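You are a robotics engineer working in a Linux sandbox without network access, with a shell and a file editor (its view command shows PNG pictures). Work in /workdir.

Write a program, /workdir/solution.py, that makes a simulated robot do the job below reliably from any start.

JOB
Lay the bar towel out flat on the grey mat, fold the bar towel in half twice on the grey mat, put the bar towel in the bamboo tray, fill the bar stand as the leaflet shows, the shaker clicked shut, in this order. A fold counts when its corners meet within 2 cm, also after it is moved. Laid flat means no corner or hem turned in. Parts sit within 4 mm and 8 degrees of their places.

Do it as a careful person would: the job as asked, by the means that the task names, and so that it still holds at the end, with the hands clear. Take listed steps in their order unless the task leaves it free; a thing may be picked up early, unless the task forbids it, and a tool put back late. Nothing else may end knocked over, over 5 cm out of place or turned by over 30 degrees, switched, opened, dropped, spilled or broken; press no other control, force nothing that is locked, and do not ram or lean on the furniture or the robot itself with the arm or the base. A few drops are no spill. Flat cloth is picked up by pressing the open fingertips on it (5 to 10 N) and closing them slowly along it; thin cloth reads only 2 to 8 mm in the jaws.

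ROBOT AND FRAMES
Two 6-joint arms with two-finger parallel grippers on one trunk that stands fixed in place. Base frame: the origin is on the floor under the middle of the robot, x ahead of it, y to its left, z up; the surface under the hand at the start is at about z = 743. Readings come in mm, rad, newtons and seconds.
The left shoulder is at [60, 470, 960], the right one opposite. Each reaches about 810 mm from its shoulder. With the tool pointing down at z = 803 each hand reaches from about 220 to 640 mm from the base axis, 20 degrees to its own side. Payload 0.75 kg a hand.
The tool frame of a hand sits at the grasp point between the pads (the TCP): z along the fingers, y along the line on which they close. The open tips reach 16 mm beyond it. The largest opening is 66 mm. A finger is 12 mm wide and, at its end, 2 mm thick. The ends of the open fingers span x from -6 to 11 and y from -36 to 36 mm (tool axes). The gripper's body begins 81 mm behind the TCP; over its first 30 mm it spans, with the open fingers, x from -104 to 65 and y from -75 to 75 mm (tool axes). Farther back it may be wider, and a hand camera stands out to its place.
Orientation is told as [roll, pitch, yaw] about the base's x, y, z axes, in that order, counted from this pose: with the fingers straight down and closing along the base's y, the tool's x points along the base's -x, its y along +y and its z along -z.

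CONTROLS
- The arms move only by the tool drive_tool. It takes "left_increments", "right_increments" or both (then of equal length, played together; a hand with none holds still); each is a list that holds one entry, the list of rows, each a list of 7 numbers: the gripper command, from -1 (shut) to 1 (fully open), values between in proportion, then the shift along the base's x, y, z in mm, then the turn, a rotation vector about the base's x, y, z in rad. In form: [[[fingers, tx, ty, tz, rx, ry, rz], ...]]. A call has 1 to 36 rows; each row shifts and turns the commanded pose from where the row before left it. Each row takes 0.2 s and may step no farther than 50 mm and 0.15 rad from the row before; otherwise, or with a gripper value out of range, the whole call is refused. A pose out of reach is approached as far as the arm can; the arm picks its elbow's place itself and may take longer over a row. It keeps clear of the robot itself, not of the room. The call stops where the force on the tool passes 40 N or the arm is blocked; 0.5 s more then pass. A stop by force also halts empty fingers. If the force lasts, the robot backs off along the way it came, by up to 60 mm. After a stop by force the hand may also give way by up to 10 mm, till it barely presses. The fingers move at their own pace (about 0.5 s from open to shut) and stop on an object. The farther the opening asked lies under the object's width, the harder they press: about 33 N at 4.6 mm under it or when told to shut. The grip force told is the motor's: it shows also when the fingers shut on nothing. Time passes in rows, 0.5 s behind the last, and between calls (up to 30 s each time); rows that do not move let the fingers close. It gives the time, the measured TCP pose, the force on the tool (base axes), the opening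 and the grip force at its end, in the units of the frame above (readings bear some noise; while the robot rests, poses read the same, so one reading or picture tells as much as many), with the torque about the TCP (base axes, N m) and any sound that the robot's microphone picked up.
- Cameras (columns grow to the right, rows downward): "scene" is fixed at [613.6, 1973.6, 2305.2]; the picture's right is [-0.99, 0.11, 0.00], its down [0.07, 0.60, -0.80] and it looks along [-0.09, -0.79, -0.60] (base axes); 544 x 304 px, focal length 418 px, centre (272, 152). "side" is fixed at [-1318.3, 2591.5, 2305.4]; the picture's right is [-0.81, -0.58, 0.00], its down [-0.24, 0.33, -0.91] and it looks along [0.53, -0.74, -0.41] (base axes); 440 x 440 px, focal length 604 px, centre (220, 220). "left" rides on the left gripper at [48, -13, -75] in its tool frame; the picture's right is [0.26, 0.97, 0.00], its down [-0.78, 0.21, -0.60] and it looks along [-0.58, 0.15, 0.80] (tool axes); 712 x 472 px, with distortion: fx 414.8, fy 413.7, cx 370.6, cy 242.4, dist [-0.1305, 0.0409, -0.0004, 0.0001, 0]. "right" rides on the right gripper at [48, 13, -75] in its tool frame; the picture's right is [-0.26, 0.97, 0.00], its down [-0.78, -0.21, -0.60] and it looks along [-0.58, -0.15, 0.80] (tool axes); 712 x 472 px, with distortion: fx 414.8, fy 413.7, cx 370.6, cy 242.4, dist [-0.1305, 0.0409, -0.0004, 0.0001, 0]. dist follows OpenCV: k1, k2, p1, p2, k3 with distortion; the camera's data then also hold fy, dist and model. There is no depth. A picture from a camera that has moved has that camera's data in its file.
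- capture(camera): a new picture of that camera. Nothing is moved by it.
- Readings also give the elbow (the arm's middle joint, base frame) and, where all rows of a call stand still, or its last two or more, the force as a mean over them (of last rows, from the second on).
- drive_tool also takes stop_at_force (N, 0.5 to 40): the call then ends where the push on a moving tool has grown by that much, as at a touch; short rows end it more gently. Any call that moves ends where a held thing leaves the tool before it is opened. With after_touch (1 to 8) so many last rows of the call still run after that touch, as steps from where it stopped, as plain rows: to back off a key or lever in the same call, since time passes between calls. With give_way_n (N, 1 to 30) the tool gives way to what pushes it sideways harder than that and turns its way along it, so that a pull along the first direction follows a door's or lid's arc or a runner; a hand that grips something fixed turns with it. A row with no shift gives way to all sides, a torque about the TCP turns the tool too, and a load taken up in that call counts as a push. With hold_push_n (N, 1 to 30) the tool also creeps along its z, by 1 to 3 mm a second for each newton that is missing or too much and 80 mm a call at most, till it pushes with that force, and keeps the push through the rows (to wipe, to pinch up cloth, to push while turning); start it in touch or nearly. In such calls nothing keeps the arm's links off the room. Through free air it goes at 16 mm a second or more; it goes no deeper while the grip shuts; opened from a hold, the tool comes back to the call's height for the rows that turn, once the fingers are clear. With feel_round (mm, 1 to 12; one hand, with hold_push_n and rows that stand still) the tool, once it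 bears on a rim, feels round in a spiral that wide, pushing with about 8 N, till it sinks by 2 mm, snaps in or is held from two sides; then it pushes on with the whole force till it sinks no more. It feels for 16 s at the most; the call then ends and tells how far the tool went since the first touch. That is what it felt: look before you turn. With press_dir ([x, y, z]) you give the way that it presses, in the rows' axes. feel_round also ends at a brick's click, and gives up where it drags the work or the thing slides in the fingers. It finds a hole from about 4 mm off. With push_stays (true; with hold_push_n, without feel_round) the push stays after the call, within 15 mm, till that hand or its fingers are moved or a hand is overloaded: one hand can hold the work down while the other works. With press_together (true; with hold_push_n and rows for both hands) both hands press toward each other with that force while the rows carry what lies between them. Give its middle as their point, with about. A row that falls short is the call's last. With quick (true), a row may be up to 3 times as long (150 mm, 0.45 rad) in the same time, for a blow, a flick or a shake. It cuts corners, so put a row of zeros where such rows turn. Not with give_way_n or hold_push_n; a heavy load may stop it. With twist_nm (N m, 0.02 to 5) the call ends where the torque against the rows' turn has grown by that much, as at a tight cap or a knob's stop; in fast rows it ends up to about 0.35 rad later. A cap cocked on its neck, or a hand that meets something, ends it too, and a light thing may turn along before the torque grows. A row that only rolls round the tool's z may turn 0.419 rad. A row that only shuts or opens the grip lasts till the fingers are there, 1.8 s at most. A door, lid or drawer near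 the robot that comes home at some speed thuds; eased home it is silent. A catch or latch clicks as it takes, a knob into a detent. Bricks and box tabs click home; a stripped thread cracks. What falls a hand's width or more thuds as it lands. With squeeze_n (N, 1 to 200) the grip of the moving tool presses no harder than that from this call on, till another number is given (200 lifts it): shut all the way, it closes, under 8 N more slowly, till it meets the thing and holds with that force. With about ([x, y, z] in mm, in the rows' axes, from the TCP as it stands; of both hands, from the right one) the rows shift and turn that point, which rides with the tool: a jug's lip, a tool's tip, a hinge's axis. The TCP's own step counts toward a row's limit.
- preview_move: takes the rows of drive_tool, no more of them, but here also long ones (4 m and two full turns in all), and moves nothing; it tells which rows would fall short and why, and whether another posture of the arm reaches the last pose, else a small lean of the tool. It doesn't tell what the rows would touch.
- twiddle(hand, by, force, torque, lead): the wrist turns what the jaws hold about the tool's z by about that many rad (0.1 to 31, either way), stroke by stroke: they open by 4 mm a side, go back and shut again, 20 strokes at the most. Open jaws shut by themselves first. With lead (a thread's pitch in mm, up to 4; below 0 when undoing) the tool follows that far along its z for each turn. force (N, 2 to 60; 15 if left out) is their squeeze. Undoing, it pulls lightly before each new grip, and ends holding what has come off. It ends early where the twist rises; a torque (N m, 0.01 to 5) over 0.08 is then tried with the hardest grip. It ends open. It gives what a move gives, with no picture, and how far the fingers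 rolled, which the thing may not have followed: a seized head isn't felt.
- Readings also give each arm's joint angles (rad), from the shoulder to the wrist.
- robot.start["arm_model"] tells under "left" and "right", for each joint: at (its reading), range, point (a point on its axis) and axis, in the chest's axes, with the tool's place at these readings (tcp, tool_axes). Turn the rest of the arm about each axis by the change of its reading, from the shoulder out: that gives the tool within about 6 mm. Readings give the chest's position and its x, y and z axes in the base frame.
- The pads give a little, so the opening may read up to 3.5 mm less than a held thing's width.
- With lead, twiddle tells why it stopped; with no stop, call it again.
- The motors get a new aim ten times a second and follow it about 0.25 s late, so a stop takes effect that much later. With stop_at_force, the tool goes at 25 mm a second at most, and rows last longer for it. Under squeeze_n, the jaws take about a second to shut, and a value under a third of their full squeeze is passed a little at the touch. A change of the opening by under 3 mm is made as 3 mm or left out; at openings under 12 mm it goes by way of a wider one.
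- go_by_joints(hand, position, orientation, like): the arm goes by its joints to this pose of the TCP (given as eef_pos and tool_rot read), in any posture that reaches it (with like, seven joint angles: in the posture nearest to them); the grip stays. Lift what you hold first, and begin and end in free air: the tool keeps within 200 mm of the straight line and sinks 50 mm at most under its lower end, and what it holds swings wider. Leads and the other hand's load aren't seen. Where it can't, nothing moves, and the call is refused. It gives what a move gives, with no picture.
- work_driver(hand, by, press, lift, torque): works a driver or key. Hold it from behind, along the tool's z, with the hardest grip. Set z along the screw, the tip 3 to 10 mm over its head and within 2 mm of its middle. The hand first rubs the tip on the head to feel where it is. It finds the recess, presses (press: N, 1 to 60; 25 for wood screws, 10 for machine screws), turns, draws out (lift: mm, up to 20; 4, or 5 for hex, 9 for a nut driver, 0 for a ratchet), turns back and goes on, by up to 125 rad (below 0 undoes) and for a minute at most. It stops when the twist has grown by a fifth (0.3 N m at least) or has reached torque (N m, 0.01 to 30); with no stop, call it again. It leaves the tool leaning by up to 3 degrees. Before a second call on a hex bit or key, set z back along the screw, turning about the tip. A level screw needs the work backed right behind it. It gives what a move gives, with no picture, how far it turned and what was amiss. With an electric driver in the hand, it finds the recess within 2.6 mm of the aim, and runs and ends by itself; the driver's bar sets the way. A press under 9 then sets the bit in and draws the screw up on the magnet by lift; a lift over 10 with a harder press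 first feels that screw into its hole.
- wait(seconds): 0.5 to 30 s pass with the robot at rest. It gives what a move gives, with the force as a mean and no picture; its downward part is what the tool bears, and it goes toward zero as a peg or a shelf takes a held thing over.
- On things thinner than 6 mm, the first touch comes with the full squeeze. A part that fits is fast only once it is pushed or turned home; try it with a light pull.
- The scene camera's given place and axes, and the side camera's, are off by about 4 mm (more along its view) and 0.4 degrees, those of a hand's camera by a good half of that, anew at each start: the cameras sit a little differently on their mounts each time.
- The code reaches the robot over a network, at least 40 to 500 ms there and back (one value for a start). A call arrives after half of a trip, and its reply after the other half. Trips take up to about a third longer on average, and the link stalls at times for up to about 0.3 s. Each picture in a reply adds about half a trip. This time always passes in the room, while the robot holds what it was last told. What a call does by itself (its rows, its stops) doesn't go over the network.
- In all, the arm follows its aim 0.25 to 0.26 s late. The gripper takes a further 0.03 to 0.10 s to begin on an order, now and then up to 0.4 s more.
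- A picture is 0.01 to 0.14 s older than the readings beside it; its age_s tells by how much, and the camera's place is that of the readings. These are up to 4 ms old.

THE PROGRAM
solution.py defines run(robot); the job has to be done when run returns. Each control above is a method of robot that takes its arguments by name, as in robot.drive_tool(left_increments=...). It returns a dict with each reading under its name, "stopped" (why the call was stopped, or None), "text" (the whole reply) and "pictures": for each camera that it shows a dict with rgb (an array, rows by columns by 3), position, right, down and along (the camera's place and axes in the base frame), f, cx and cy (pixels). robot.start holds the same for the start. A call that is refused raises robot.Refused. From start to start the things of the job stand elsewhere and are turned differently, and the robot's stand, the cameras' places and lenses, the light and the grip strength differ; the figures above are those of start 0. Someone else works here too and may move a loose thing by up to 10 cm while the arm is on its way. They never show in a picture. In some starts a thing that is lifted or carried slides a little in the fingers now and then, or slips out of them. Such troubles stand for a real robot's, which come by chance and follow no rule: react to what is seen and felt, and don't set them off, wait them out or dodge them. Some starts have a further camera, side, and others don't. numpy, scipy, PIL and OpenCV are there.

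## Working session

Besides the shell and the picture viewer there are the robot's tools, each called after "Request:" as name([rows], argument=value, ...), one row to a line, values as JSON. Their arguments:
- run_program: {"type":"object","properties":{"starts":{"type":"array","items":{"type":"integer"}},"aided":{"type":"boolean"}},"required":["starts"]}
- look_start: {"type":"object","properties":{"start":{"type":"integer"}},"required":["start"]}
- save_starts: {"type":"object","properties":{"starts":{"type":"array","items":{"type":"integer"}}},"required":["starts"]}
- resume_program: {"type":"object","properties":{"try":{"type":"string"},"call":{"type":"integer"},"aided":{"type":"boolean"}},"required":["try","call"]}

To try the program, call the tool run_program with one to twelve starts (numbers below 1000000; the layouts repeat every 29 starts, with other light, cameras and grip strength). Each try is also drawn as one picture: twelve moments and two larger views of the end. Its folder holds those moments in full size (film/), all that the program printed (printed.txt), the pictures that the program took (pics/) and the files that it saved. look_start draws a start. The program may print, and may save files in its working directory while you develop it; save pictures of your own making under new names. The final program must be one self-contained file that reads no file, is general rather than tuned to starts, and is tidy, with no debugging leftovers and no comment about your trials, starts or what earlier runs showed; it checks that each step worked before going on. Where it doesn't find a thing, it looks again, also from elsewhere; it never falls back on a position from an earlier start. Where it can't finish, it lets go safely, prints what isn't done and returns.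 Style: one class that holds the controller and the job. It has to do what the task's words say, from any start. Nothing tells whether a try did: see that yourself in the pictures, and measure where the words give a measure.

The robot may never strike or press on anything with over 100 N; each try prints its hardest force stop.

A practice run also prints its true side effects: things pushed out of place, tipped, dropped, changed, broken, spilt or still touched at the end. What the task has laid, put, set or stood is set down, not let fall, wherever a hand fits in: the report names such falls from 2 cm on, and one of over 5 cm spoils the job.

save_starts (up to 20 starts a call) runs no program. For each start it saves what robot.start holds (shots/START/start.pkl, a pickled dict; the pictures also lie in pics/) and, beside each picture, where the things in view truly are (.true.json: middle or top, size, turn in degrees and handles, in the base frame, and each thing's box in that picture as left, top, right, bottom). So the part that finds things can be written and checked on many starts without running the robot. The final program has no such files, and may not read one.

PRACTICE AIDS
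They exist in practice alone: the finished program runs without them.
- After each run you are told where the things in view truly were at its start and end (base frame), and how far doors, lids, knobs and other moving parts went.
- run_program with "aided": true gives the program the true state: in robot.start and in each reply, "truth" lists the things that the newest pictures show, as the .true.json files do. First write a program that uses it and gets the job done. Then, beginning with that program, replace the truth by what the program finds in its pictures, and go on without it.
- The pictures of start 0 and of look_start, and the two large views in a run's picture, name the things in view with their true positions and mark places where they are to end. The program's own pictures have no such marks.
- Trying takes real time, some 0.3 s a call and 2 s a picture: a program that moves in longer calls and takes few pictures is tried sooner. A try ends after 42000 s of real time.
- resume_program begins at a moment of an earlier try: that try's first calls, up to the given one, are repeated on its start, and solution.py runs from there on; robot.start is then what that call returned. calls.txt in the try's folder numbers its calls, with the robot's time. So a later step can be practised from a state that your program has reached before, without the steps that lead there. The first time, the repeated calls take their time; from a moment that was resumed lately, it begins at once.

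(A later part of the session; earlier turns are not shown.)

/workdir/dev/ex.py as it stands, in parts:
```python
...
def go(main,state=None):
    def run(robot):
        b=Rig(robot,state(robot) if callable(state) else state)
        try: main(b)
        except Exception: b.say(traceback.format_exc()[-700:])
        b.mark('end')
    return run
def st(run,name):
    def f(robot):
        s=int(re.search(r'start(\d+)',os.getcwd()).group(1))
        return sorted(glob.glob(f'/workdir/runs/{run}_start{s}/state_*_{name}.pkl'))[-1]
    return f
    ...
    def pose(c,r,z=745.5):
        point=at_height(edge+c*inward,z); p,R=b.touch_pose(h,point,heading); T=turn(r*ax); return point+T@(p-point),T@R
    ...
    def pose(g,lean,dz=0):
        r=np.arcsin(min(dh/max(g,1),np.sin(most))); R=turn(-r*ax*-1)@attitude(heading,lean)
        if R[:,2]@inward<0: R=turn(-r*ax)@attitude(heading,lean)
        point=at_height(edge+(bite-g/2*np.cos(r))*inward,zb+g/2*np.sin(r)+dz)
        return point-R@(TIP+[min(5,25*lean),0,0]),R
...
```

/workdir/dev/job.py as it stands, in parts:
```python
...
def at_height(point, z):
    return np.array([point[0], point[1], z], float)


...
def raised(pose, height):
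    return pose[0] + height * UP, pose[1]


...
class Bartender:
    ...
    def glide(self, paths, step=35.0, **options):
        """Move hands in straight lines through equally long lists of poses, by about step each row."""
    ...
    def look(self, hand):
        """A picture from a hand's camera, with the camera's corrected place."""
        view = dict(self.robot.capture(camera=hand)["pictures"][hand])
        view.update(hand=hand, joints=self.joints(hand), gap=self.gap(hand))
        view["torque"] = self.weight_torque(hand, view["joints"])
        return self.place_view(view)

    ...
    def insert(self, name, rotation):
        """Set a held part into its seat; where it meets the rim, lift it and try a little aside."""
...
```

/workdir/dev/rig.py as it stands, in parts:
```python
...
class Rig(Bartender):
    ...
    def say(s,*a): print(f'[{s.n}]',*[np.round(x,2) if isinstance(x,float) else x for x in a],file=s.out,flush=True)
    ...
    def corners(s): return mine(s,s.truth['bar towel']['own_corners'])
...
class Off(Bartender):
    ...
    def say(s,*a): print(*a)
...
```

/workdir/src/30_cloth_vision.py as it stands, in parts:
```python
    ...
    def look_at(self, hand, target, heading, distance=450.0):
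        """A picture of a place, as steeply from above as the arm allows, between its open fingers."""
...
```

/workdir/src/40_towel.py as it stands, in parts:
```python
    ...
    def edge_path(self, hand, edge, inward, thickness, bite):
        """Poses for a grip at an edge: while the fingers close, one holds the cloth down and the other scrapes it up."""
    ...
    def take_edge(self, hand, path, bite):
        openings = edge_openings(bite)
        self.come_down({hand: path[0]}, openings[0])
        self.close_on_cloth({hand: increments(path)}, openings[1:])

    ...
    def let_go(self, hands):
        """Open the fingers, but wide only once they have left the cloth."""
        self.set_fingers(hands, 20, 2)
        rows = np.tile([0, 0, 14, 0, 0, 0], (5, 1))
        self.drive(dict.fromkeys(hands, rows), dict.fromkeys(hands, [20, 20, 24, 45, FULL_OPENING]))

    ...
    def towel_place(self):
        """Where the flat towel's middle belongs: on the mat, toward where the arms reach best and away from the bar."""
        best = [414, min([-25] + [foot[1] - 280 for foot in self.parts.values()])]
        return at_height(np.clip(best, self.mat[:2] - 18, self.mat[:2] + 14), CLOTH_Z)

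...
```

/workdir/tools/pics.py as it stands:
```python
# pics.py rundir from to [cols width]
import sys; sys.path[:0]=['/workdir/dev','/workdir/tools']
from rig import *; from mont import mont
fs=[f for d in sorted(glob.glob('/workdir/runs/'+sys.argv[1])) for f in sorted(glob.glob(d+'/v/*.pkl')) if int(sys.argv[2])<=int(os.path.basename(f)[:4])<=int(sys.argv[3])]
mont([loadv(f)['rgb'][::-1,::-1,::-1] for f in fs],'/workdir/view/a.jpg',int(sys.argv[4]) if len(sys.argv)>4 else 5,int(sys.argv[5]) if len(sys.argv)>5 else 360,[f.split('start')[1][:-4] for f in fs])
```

View /workdir/view/a.jpg

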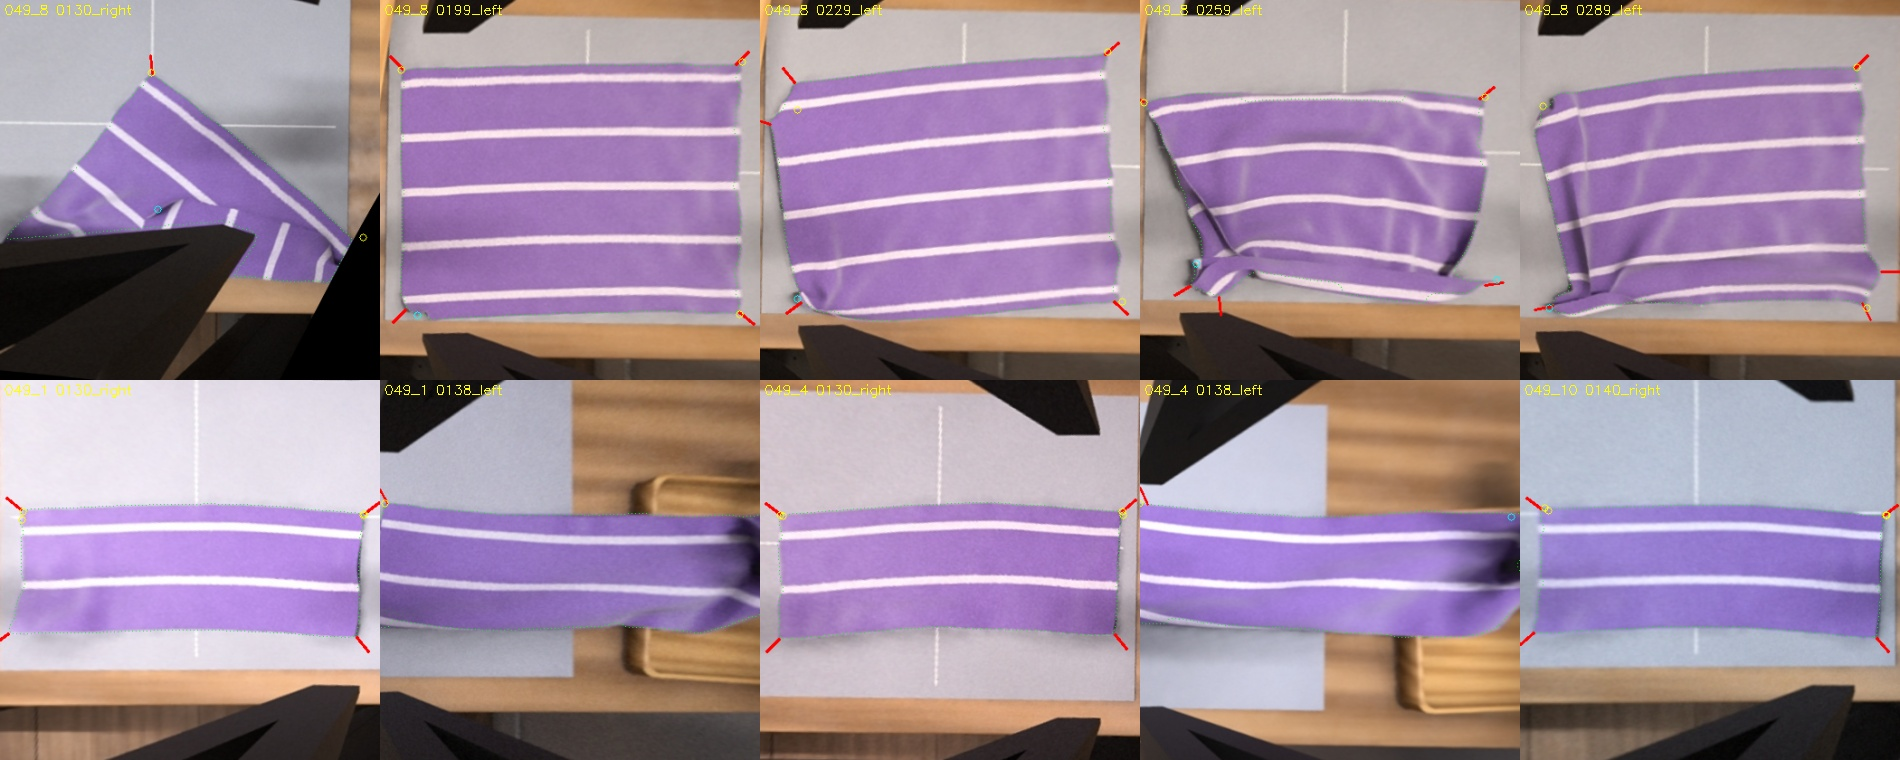

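```bash
cd /workdir && cat >> dev/ex.py <<'E'
def two_layer(b,h,along,bite,thick,force,pics=False):
    import job
    s=SIDE[h]; job.PINCH_FORCE=force
    b.look_at(h,b.towel_place()+[-30,s*170,0],-s*1.3,280)
    C=b.corners(); I=np.argsort(-s*C[:,1])[:2]; far=at_height([C[I,0].mean(),s*(s*C[I,1]).max()],744)
    b.take_edge(h,b.edge_path(h,far-[along,0,0],np.array([0.,-s,0]),thick,bite),bite)
    g=b.gap(h); p=b.pose(h); b.glide({h:[raised(p,35)]},20); b.look(h); D=b.corners()
    b.say('TEST',h[0],along,bite,thick,force,'pre',(C[I[0]]-C[I[1]]).round(),'gap',g,b.gap(h),(D[I]-b.tip(h)).round().tolist())
    b.glide({h:[(p[0]+[0,s*(bite-8),CLOTH_Z+10-(p[0]+p[1]@TIP)[2]],p[1])]},20); b.let_go([h])
E
cat > solution.py <<'E'
import sys; sys.path.insert(0,'/workdir/dev')
from ex import *
def main(b):
    for a in ((68,26,6.5,4.5),(68,26,9,6.5),(68,38,9,6.5),(51,26,6.5,4.5),(68,54,8,6.5)):
        for h in HANDS: two_layer(b,h,*a)
run=go(main,st('049','f1'))
E
```

```text
(no output)
```

Request:
resume_program(try="049_start1", call=130, aided=true)

```text
start 1: the program ran to its end; ended at 437 s after 120 calls; force stops 0; side effects: none; picture: runs/050_start1/film.png
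truly, at the start (base frame, mm): bar towel middle [650.0, -393.0, 761.0], its own corners [[687.0, -448.0, 741.0], [747.0, -376.0, 745.0], [728.0, -349.0, 749.0], [567.0, -476.0, 741.0]], 19% lying open; grey mat top [456.0, -30.0, 743.0], turned -90.0 degrees; towel tray top [389.0, -443.0, 746.0], turned -94.0 degrees; bamboo bar stand middle [540.0, 317.0, 755.0], turned -4.0 degrees; gold shaker tin middle [551.0, 453.0, 790.0], turned -63.0 degrees; gold jigger middle [271.0, 284.0, 777.0], turned -27.0 degrees; small bitters bottle middle [371.0, 284.0, 785.0], turned 106.0 degrees; wooden muddler middle [351.0, 413.0, 802.0], turned -104.0 degrees; gold strainer dome middle [380.0, 490.0, 764.0], turned -163.0 degrees; gold shaker cap middle [298.0, 353.0, 751.0], turned 153.0 degrees; bamboo tray middle [389.0, -443.0, 751.0], turned -94.0 degrees
truly, at the end (base frame, mm): bar towel middle [381.0, -49.0, 746.0], its own corners [[448.0, 134.0, 747.0], [447.0, 138.0, 745.0], [434.0, -239.0, 748.0], [440.0, -237.0, 749.0]], 51% lying open; grey mat top [456.0, -30.0, 743.0], turned -90.0 degrees; towel tray top [389.0, -443.0, 746.0], turned -94.0 degrees; bamboo bar stand middle [540.0, 317.0, 755.0], turned -4.0 degrees; gold shaker tin middle [551.0, 453.0, 790.0], turned -63.0 degrees; gold jigger middle [271.0, 284.0, 777.0], turned -27.0 degrees; small bitters bottle middle [371.0, 284.0, 785.0], turned 106.0 degrees; wooden muddler middle [351.0, 413.0, 802.0], turned -104.0 degrees; gold strainer dome middle [380.0, 490.0, 764.0], turned -163.0 degrees; gold shaker cap middle [298.0, 353.0, 751.0], turned 153.0 degrees; bamboo tray middle [389.0, -443.0, 751.0], turned -94.0 degrees; leaflet middle [771.0, 246.0, 873.0], turned -91.0 degrees
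```

```bash
cd /workdir; grep -v pinch runs/050*/out.txt; python3 tools/pics.py '050*' 0 999 5 390
```

```text
[139] TEST l 68 26 6.5 4.5 pre [-9.  3. -2.] gap 1.7 1.7 [[67.0, 19.0, -50.0], [63.0, 14.0, -9.0]]
[151] TEST r 68 26 6.5 4.5 pre [ -6. -10.   1.] gap 2.0 2.0 [[63.0, -20.0, -48.0], [61.0, -15.0, -15.0]]
[163] TEST l 68 26 9 6.5 pre [-12.  10.   0.] gap 1.7 1.7 [[64.0, 20.0, -45.0], [64.0, 12.0, -13.0]]
[175] TEST r 68 26 9 6.5 pre [-4. -9.  1.] gap 2.0 2.0 [[71.0, -17.0, -50.0], [62.0, -18.0, -16.0]]
[187] TEST l 68 38 9 6.5 pre [-14.  19.  -2.] gap 1.7 1.7 [[61.0, 23.0, -45.0], [71.0, 16.0, -28.0]]
[199] TEST r 68 38 9 6.5 pre [ 5. -9. -1.] gap 2.6 2.6 [[66.0, -7.0, 15.0], [66.0, -4.0, 14.0]]
[211] TEST l 51 26 6.5 4.5 pre [-8.  2. -2.] gap 2.0 2.0 [[48.0, 16.0, -44.0], [52.0, 8.0, -4.0]]
[223] TEST r 51 26 6.5 4.5 pre [ 1. -5. -1.] gap 2.6 2.6 [[50.0, -6.0, -4.0], [50.0, -7.0, 7.0]]
[235] TEST l 68 54 8 6.5 pre [-0.  1. -2.] gap 3.0 3.0 [[56.0, 26.0, -10.0], [62.0, 23.0, 0.0]]
[247] TEST r 68 54 8 6.5 pre [ -8. -17.   5.] gap 2.6 2.6 [[62.0, -15.0, 17.0], [71.0, -15.0, 15.0]]
[250] MARK end t 436.5
```

View /workdir/view/a.jpg

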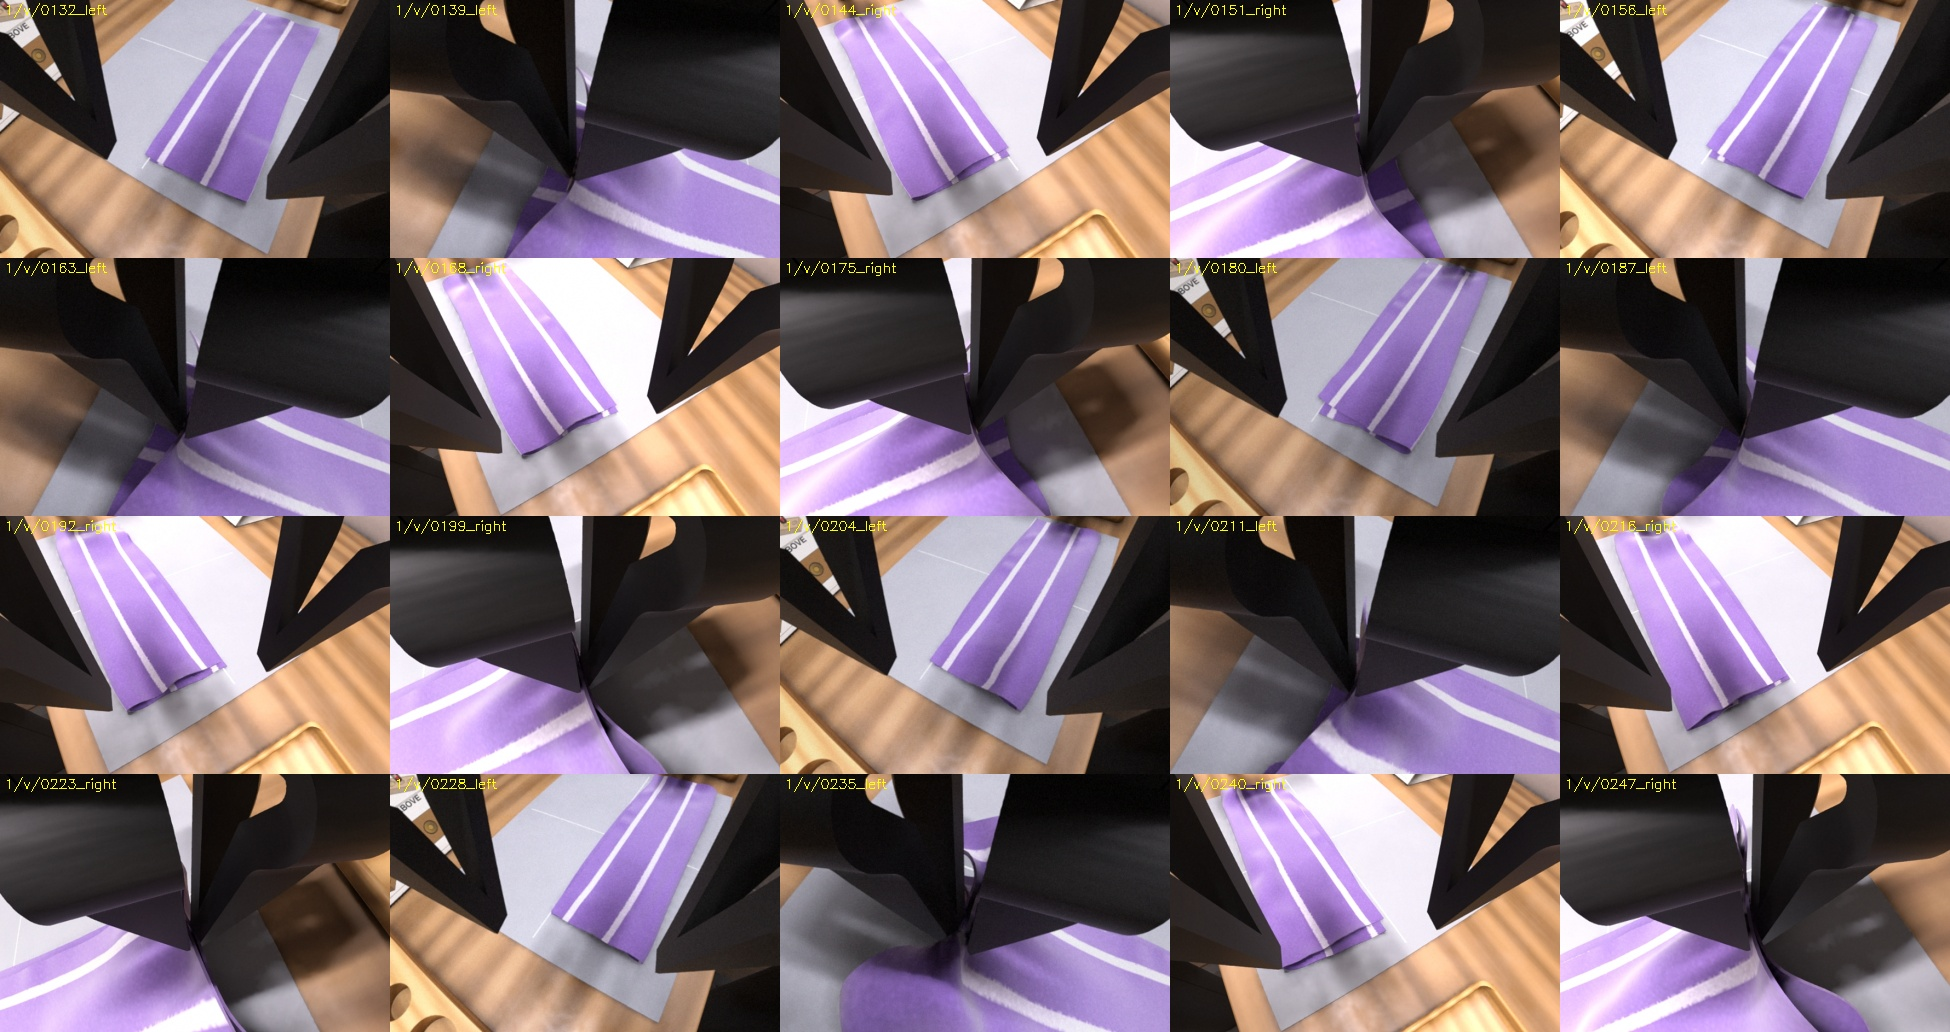

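```bash
cd /workdir && wc -l src/*.py && cat src/00_head.py src/05_funcs.py
```

```text
   79 src/00_head.py
  253 src/05_funcs.py
  246 src/10_arm.py
  179 src/20_calib.py
  155 src/30_cloth_vision.py
  317 src/40_towel.py
  213 src/50_bar_vision.py
  262 src/60_bar.py
    4 src/90_main.py
 1708 total
"""Fold the bar towel into its tray, then fill the bar stand as the leaflet shows.

Lengths are in mm and angles in rad. A pose is a pair (position, rotation matrix) in the base frame.
"""
from contextlib import suppress

import cv2
import numpy as np
from scipy import ndimage
from scipy.optimize import least_squares
from scipy.spatial.transform import Rotation

HANDS = ("left", "right")
SIDE = {"left": 1, "right": -1}
OTHER = {"left": "right", "right": "left"}
UP = np.array([0.0, 0.0, 1.0])
FINGERS_DOWN = np.diag([-1.0, 1.0, -1.0])

JOINTS = [0, 1, 3, 4, 5, 6]
# How far each joint trails its command: by friction, and for each N m of load by more friction and by yielding.
JOINT_PLAY = np.array([2.7, 7.0, 2.0, 2.6, 4.2, 2.4]) * 1e-3
LOAD_PLAY = 1.8e-3
JOINT_GIVE = np.array([8.0, 4.5, 5.5, 12.0, 12.0, 0.0]) * 1e-3
# Expected size of an arm's errors: joint zeros, bending per N m of its own weight, shift of its foot.
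ARM_ERROR = np.r_[np.radians([1, 1, 1, 3, 3, 3]), np.radians([0.01, 0.1, 0.2, 0.3, 0.6, 0.3]), 6, 3, 2]
# The front and the top of the beam that bears the arms.
BEAM_X, BEAM_Z = 170.0, 850.0

FULL_OPENING = 66.0
TIP = np.array([3.5, 0.0, 15.7])
PAD = np.array([3.0, 0.0, 8.0])
# Straight edges of a finger in the tool frame; y counts outward from the pad.
FINGER_EDGES = np.array([[[7.0, 0.0, 15.65], [0.0, 0.0, 15.69]],
                         [[-2.91, 0.32, 12.0], [-12.57, 2.97, -15.0]],
                         [[8.78, 3.97, 12.0], [13.31, 13.18, -10.0]]])

TABLE_Z = 740.0
MAT_Z = 743.0
MAT_HALF = np.array([170.0, 220.0])
CLOTH_Z = MAT_Z + 1
TRAY_Z = 746.0
TRAY_RIM_Z = 762.0
TRAY_HALF = np.array([101.5, 126.5])
CHART_ORIGIN = np.array([160.0, -720.0, 0.0])
CHART_SIZE = (720, 1400)

TOWEL_HALF = np.array([137.0, 187.0])
# How far the outermost stripes lie from the two long hems.
STRIPE_MARGINS = (15.3, 23.3)
SPREAD_TRIES = 9
PINCH_FORCE = 6.5
PINCH_DEPTH = 32.0
FLAT_CORNER = 0.55
HEM_INSET = 16.0
HEM_BITE = 26.0
CLOTH_GAP = 0.25
PLEAT = 52.0
BITE = 38.0
EDGE_ROLL = 0.35

# Outlines of the round bar parts: pairs of height and radius, from the foot up.
PROFILES = {name: np.array(profile, float) for name, profile in {
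    "tin": [(0, 24.5), (75, 27.6), (100, 27.7)],
    "dome": [(0, 26.5), (7.9, 26.5), (8, 28.8), (18, 28.8), (26, 26), (32, 20), (36, 12.6), (48.5, 12)],
    "cap": [(0, 16.8), (20, 16.8), (23, 14.8)],
    "jigger": [(0, 17.5), (35, 9), (39, 9), (74, 17.2)],
    "bottle": [(0, 14), (3, 15.4), (55, 15.5), (67, 7.5), (72.9, 7.5), (73, 9.3), (90, 9.3)],
    "muddler": [(0, 12.5), (30, 13), (72, 8), (84, 8), (107, 11), (114, 11), (123, 8.6), (125, 5)]}.items()}
# The stand's holes: distance along it from its middle, and radius.
HOLES = {"tin": (-74.7, 27.1), "jigger": (-8.2, 19.6), "bottle": (43.9, 17.2), "muddler": (89.3, 14.6)}
STAND_HALF = np.array([110.0, 40.0])
STAND_Z = 770.0
OVER_BAR_Z = 940.0
GOOD_FIT = 0.5
TOUCH_FORCE = 6.0
LABEL_DEGREES = 125
# For each part, in the leaflet's order: the height at which it is gripped, and how deep it sinks into its seat.
GRIPS = {"tin": (94, 22), "dome": (45, 8), "cap": (15, 13.5), "jigger": (69, 22), "bottle": (81, 22), "muddler": (111, 22)}
SITS_ON = {"dome": "tin", "cap": "dome"}


class Trouble(Exception):
    """A step of the job cannot be carried out."""


def norm(v):
    return np.linalg.norm(v, axis=-1)


def unit(v):
    v = np.asarray(v, float)
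    return v / np.maximum(np.linalg.norm(v, axis=-1, keepdims=True), 1e-12)


def turn(vector):
    return Rotation.from_rotvec(vector).as_matrix()


def turn_vector(matrix):
    return Rotation.from_matrix(matrix).as_rotvec()


def wrap(angle):
    return (angle + np.pi) % (2 * np.pi) - np.pi


def bearing(v):
    return np.arctan2(v[1], v[0])


def compass(angle):
    return np.stack([np.cos(angle), np.sin(angle), np.zeros_like(angle)], axis=-1)


def at_height(point, z):
    return np.array([point[0], point[1], z], float)


def attitude(heading, lean=0.0, spin=0.0):
    """Tool rotation with the fingers swung by lean from straight down toward heading, then spun about them."""
    return turn(heading * UP) @ turn([0.0, -lean, 0.0]) @ FINGERS_DOWN @ turn(-spin * UP)


def increments(poses):
    """Rows of shift and turn that lead through poses."""
    return np.array([np.r_[b[0] - a[0], turn_vector(b[1] @ a[1].T)] for a, b in zip(poses, poses[1:])])


def pressing(force):
    """The options of a move during which the tool presses down."""
    return {"hold_push_n": force, "press_dir": [0, 0, -1]}


def sample(image, pixels):
    """Interpolated values of a one-channel image at (column, row) places of any shape."""
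    return ndimage.map_coordinates(image, [pixels[..., 1], pixels[..., 0]], order=1, mode="nearest")


def soften(residuals, scale):
    """Residuals under a Cauchy loss, so that outliers weigh little in a least-squares fit."""
    return np.sign(residuals) * scale * np.sqrt(np.log1p((residuals / scale) ** 2))


def correlation(a, b):
    return unit((a - a.mean()).ravel()) @ unit((b - b.mean()).ravel())


def lens_rays(view, pixels):
    """Rays through pixels, in the camera's axes."""
    pixels = np.asarray(pixels, float).reshape(-1, 1, 2)
    if not len(pixels):
        return np.zeros((0, 3))
    matrix = np.array([[view["f"], 0, view["cx"]], [0, view["fy"], view["cy"]], [0, 0, 1]])
    flat = cv2.undistortPointsIter(pixels, matrix, np.asarray(view["dist"]), None, None, (3, 20, 1e-6))
    return np.c_[flat.reshape(-1, 2), np.ones(len(pixels))]


def rays(view, pixels):
    return unit(lens_rays(view, pixels) @ view["axes"].T)


def on_level(view, pixels, z):
    """Where the rays through pixels meet the level plane at height z."""
    ray = rays(view, pixels)
    return view["eye"] + ray * ((z - view["eye"][2]) / np.minimum(ray[:, 2], -1e-3))[:, None]


def project(view, points):
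    """Pixels of points; those behind the camera or far beside its view land well outside the picture."""
    local = (np.asarray(points, float) - view["eye"]) @ view["axes"]
    flat = np.clip(local[..., :2] / np.maximum(local[..., 2:], 1e-3), -3, 3)
    x, y = flat[..., 0], flat[..., 1]
    k1, k2, p1, p2, k3 = view["dist"]
    r2 = x * x + y * y
    radial = 1 + r2 * (k1 + r2 * (k2 + r2 * k3))
    u = x * radial + 2 * p1 * x * y + p2 * (r2 + 2 * x * x)
    v = y * radial + p1 * (r2 + 2 * y * y) + 2 * p2 * x * y
    return np.stack([view["f"] * u + view["cx"], view["fy"] * v + view["cy"]], axis=-1)


def in_picture(view, pixels, margin=4):
    size = np.array(view["rgb"].shape[1::-1])
    return ((pixels >= margin) & (pixels < size - margin)).all(axis=-1)


def meet(origins, directions):
    """The point nearest to several rays, and its largest distance from them."""
    across = np.eye(3) - np.einsum("ni,nj->nij", directions, directions)
    point = np.linalg.lstsq(across.sum(0), np.einsum("nij,nj->i", across, origins), rcond=None)[0]
    return point, norm(np.einsum("nij,nj->ni", across, point - np.asarray(origins))).max()


def disc(radius):
    return cv2.getStructuringElement(cv2.MORPH_ELLIPSE, (2 * radius + 1, 2 * radius + 1))


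def grow(mask, radius):
    """Dilate a mask, or erode it for a negative radius."""
    change = cv2.dilate if radius > 0 else cv2.erode
    return change(mask.astype(np.uint8), disc(abs(radius))) > 0


def magenta(rgb):
    """How far a colour lies from green: high for the towel, near zero for greys, low for wood, lowest for gold."""
    image = np.log(cv2.GaussianBlur(rgb.astype(np.float32), (0, 0), 0.8) + 15)
    return image[..., 0] + image[..., 2] - 2 * image[..., 1]


def chart(view, image, z):
    """A picture redrawn on the level plane at height z, indexed by x and y in mm from CHART_ORIGIN."""
    x, y = np.mgrid[:CHART_SIZE[0] // 4, :CHART_SIZE[1] // 4] * 4 + 1.5
    pixels = project(view, np.dstack([x, y, np.full(x.shape, z)]) + CHART_ORIGIN).astype(np.float32)
    return cv2.remap(image.astype(np.float32), cv2.resize(pixels, CHART_SIZE[::-1]), None, cv2.INTER_LINEAR)


def on_chart(image, points):
    return sample(image.astype(np.float32, copy=False), (np.asarray(points) - CHART_ORIGIN)[..., 1::-1])


def chart_points(cells, z):
    return np.c_[cells, np.full(len(cells), z)] + CHART_ORIGIN


def largest_patch(mask):
    labels, count = ndimage.label(mask)
    return labels == 1 + np.bincount(labels.ravel())[1:].argmax() if count else mask


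def fit_line(points):
    """Middle and direction (from the first point toward the last) of a line through points, and their scatter."""
    middle = points.mean(0)
    _, spread, axes = np.linalg.svd(points - middle, full_matrices=False)
    return middle, axes[0] * np.sign(axes[0] @ (points[-1] - points[0]) + 1e-9), spread[1] / np.sqrt(len(points))


def outline(mask, z):
    """Points 1 mm apart, anticlockwise around a patch of the chart."""
    contour = max(cv2.findContours(mask.astype(np.uint8), cv2.RETR_EXTERNAL, cv2.CHAIN_APPROX_NONE)[0], key=len)
    cells = ndimage.gaussian_filter1d(contour[:, 0, ::-1].astype(float), 1.5, axis=0, mode="wrap")
    length = np.r_[0, np.cumsum(norm(np.diff(cells, axis=0)))]
    return chart_points(np.column_stack([np.interp(np.arange(length[-1]), length, column) for column in cells.T]), z)


def rectangle(points):
    """Middle, axes (nearest to the base's) and size of a patch that is about rectangular."""
    angle = np.radians(cv2.minAreaRect(points[:, :2].astype(np.float32))[2])
    axes = turn(wrap(4 * angle) / 4 * UP)
    low, high = np.percentile(points @ axes, [2, 98], axis=0)
    return axes @ (low + high) / 2, axes, (high - low)[:2] / 0.96


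def depth_in(profile, points):
    """How far points lie inside a round part, given in the part's own axes; negative outside."""
    heights, radii = profile.T
    inward = np.interp(points[..., 2], heights, radii) - norm(points[..., :2])
    level = np.minimum(points[..., 2] - heights[0], heights[-1] - points[..., 2])
    return np.where(np.maximum(inward, level) < 0, -np.hypot(inward, level), np.minimum(inward, level))


def hidden_by(profile, eye, points, behind=False):
    """Whether a round part lies on the lines of sight before points, or also behind them; all in the part's axes."""
    way = unit(points - eye)
    size = profile[-1, 0] / 2 + 20
    lengths = (way @ (profile[-1, 0] / 2 * UP - eye))[:, None] + np.linspace(-size, size, 50)
    inside = depth_in(profile, eye + lengths[..., None] * way[:, None]) > 0.3
    return (inside & (behind | (lengths < norm(points - eye)[:, None]))).any(1)


def ring(height, radius):
    """Points about 4 mm apart on a level circle, and its tangents there."""
    angles = np.linspace(0, 2 * np.pi, int(1.6 * radius), endpoint=False)
    return radius * compass(angles) + height * UP, compass(angles + np.pi / 2)


def silhouette(profile, eye):
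    """Points and tangents of a round part's outline and top rim as seen from an eye, in the part's axes."""
    pieces = [ring(*vertex) for vertex in profile[::-1]]
    for (z0, r0), (z1, r1) in zip(profile, profile[1:]):
        cosine = (r0 + (r1 - r0) / (z1 - z0) * (eye[2] - z0)) / norm(eye[:2])
        for way in (1, -1) if abs(cosine) < 1 else ():
            out = compass(bearing(eye) + way * np.arccos(cosine))
            line = np.linspace(r0 * out + z0 * UP, r1 * out + z1 * UP, int((z1 - z0) / 5) + 2)
            pieces.append((line, np.tile(unit(line[1] - line[0]), (len(line), 1))))
    points, tangents = map(np.concatenate, zip(*pieces))
    keep = ~hidden_by(profile, eye, points, True) | (points[:, 2] == min(profile[-1, 0], eye[2]))
    return points[keep], tangents[keep]


def hand_shape(opening):
    """Points on the fingers and on the front faces of the gripper's body and cameras, in the tool frame."""
    points = []
    for z in np.linspace(-81, 16, 15):
        low, high, thick = (np.interp(z, [-55, -12, 16], ends) for ends in ([-30, -12, -2], [30, 14, 9], [22, 13, 3]))
        points += [(x, side * (opening / 2 + y), z) for x in np.linspace(low, high, 5) for y in (1.6 - z / 10, thick)
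                   for side in (1, -1)]
    for low, high, half, z in ((-28, 28, 75, -81), (35, 68, 35, -72), (-110, -40, 25, -100)):
        points += [(x, y, z) for x in np.linspace(low, high, 6) for y in np.linspace(-half, half, half // 6 + 1)]
    return np.array(points)


def placed(pose, points):
    return pose[0] + points @ pose[1].T


def raised(pose, height):
    return pose[0] + height * UP, pose[1]


def lowest_tip(lean):
    """The point in the tool frame with which leaning fingers touch a level surface."""
    return TIP + [np.clip(25 * lean, -5, 5), 0, 0]


def edge_openings(bite):
    return np.r_[[bite + 11] * 6, np.arange(bite + 4, 5, -7), 0, 0]


def edge_pose(point, inward, rotation, thickness, opening):
    """A pose with the inner fingertip at a point on cloth of some thickness, and the outer one down on the mat."""
    roll = min(thickness / max(opening, 14), EDGE_ROLL)
    rolled = turn(roll * np.cross(inward, UP)) @ rotation
    tip = at_height(point, MAT_Z) + max(opening, 10) / 2 * (roll * UP - inward)
    return tip - rolled @ lowest_tip(-rotation[2, 0]), rolled


def grip_pose(name, foot, heading, lean):
    rotation = attitude(heading, lean)
    return foot + GRIPS[name][0] * UP - rotation @ PAD, rotation


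def grip_width(name):
    return 2 * np.interp(GRIPS[name][0] + 3, *PROFILES[name].T)
```

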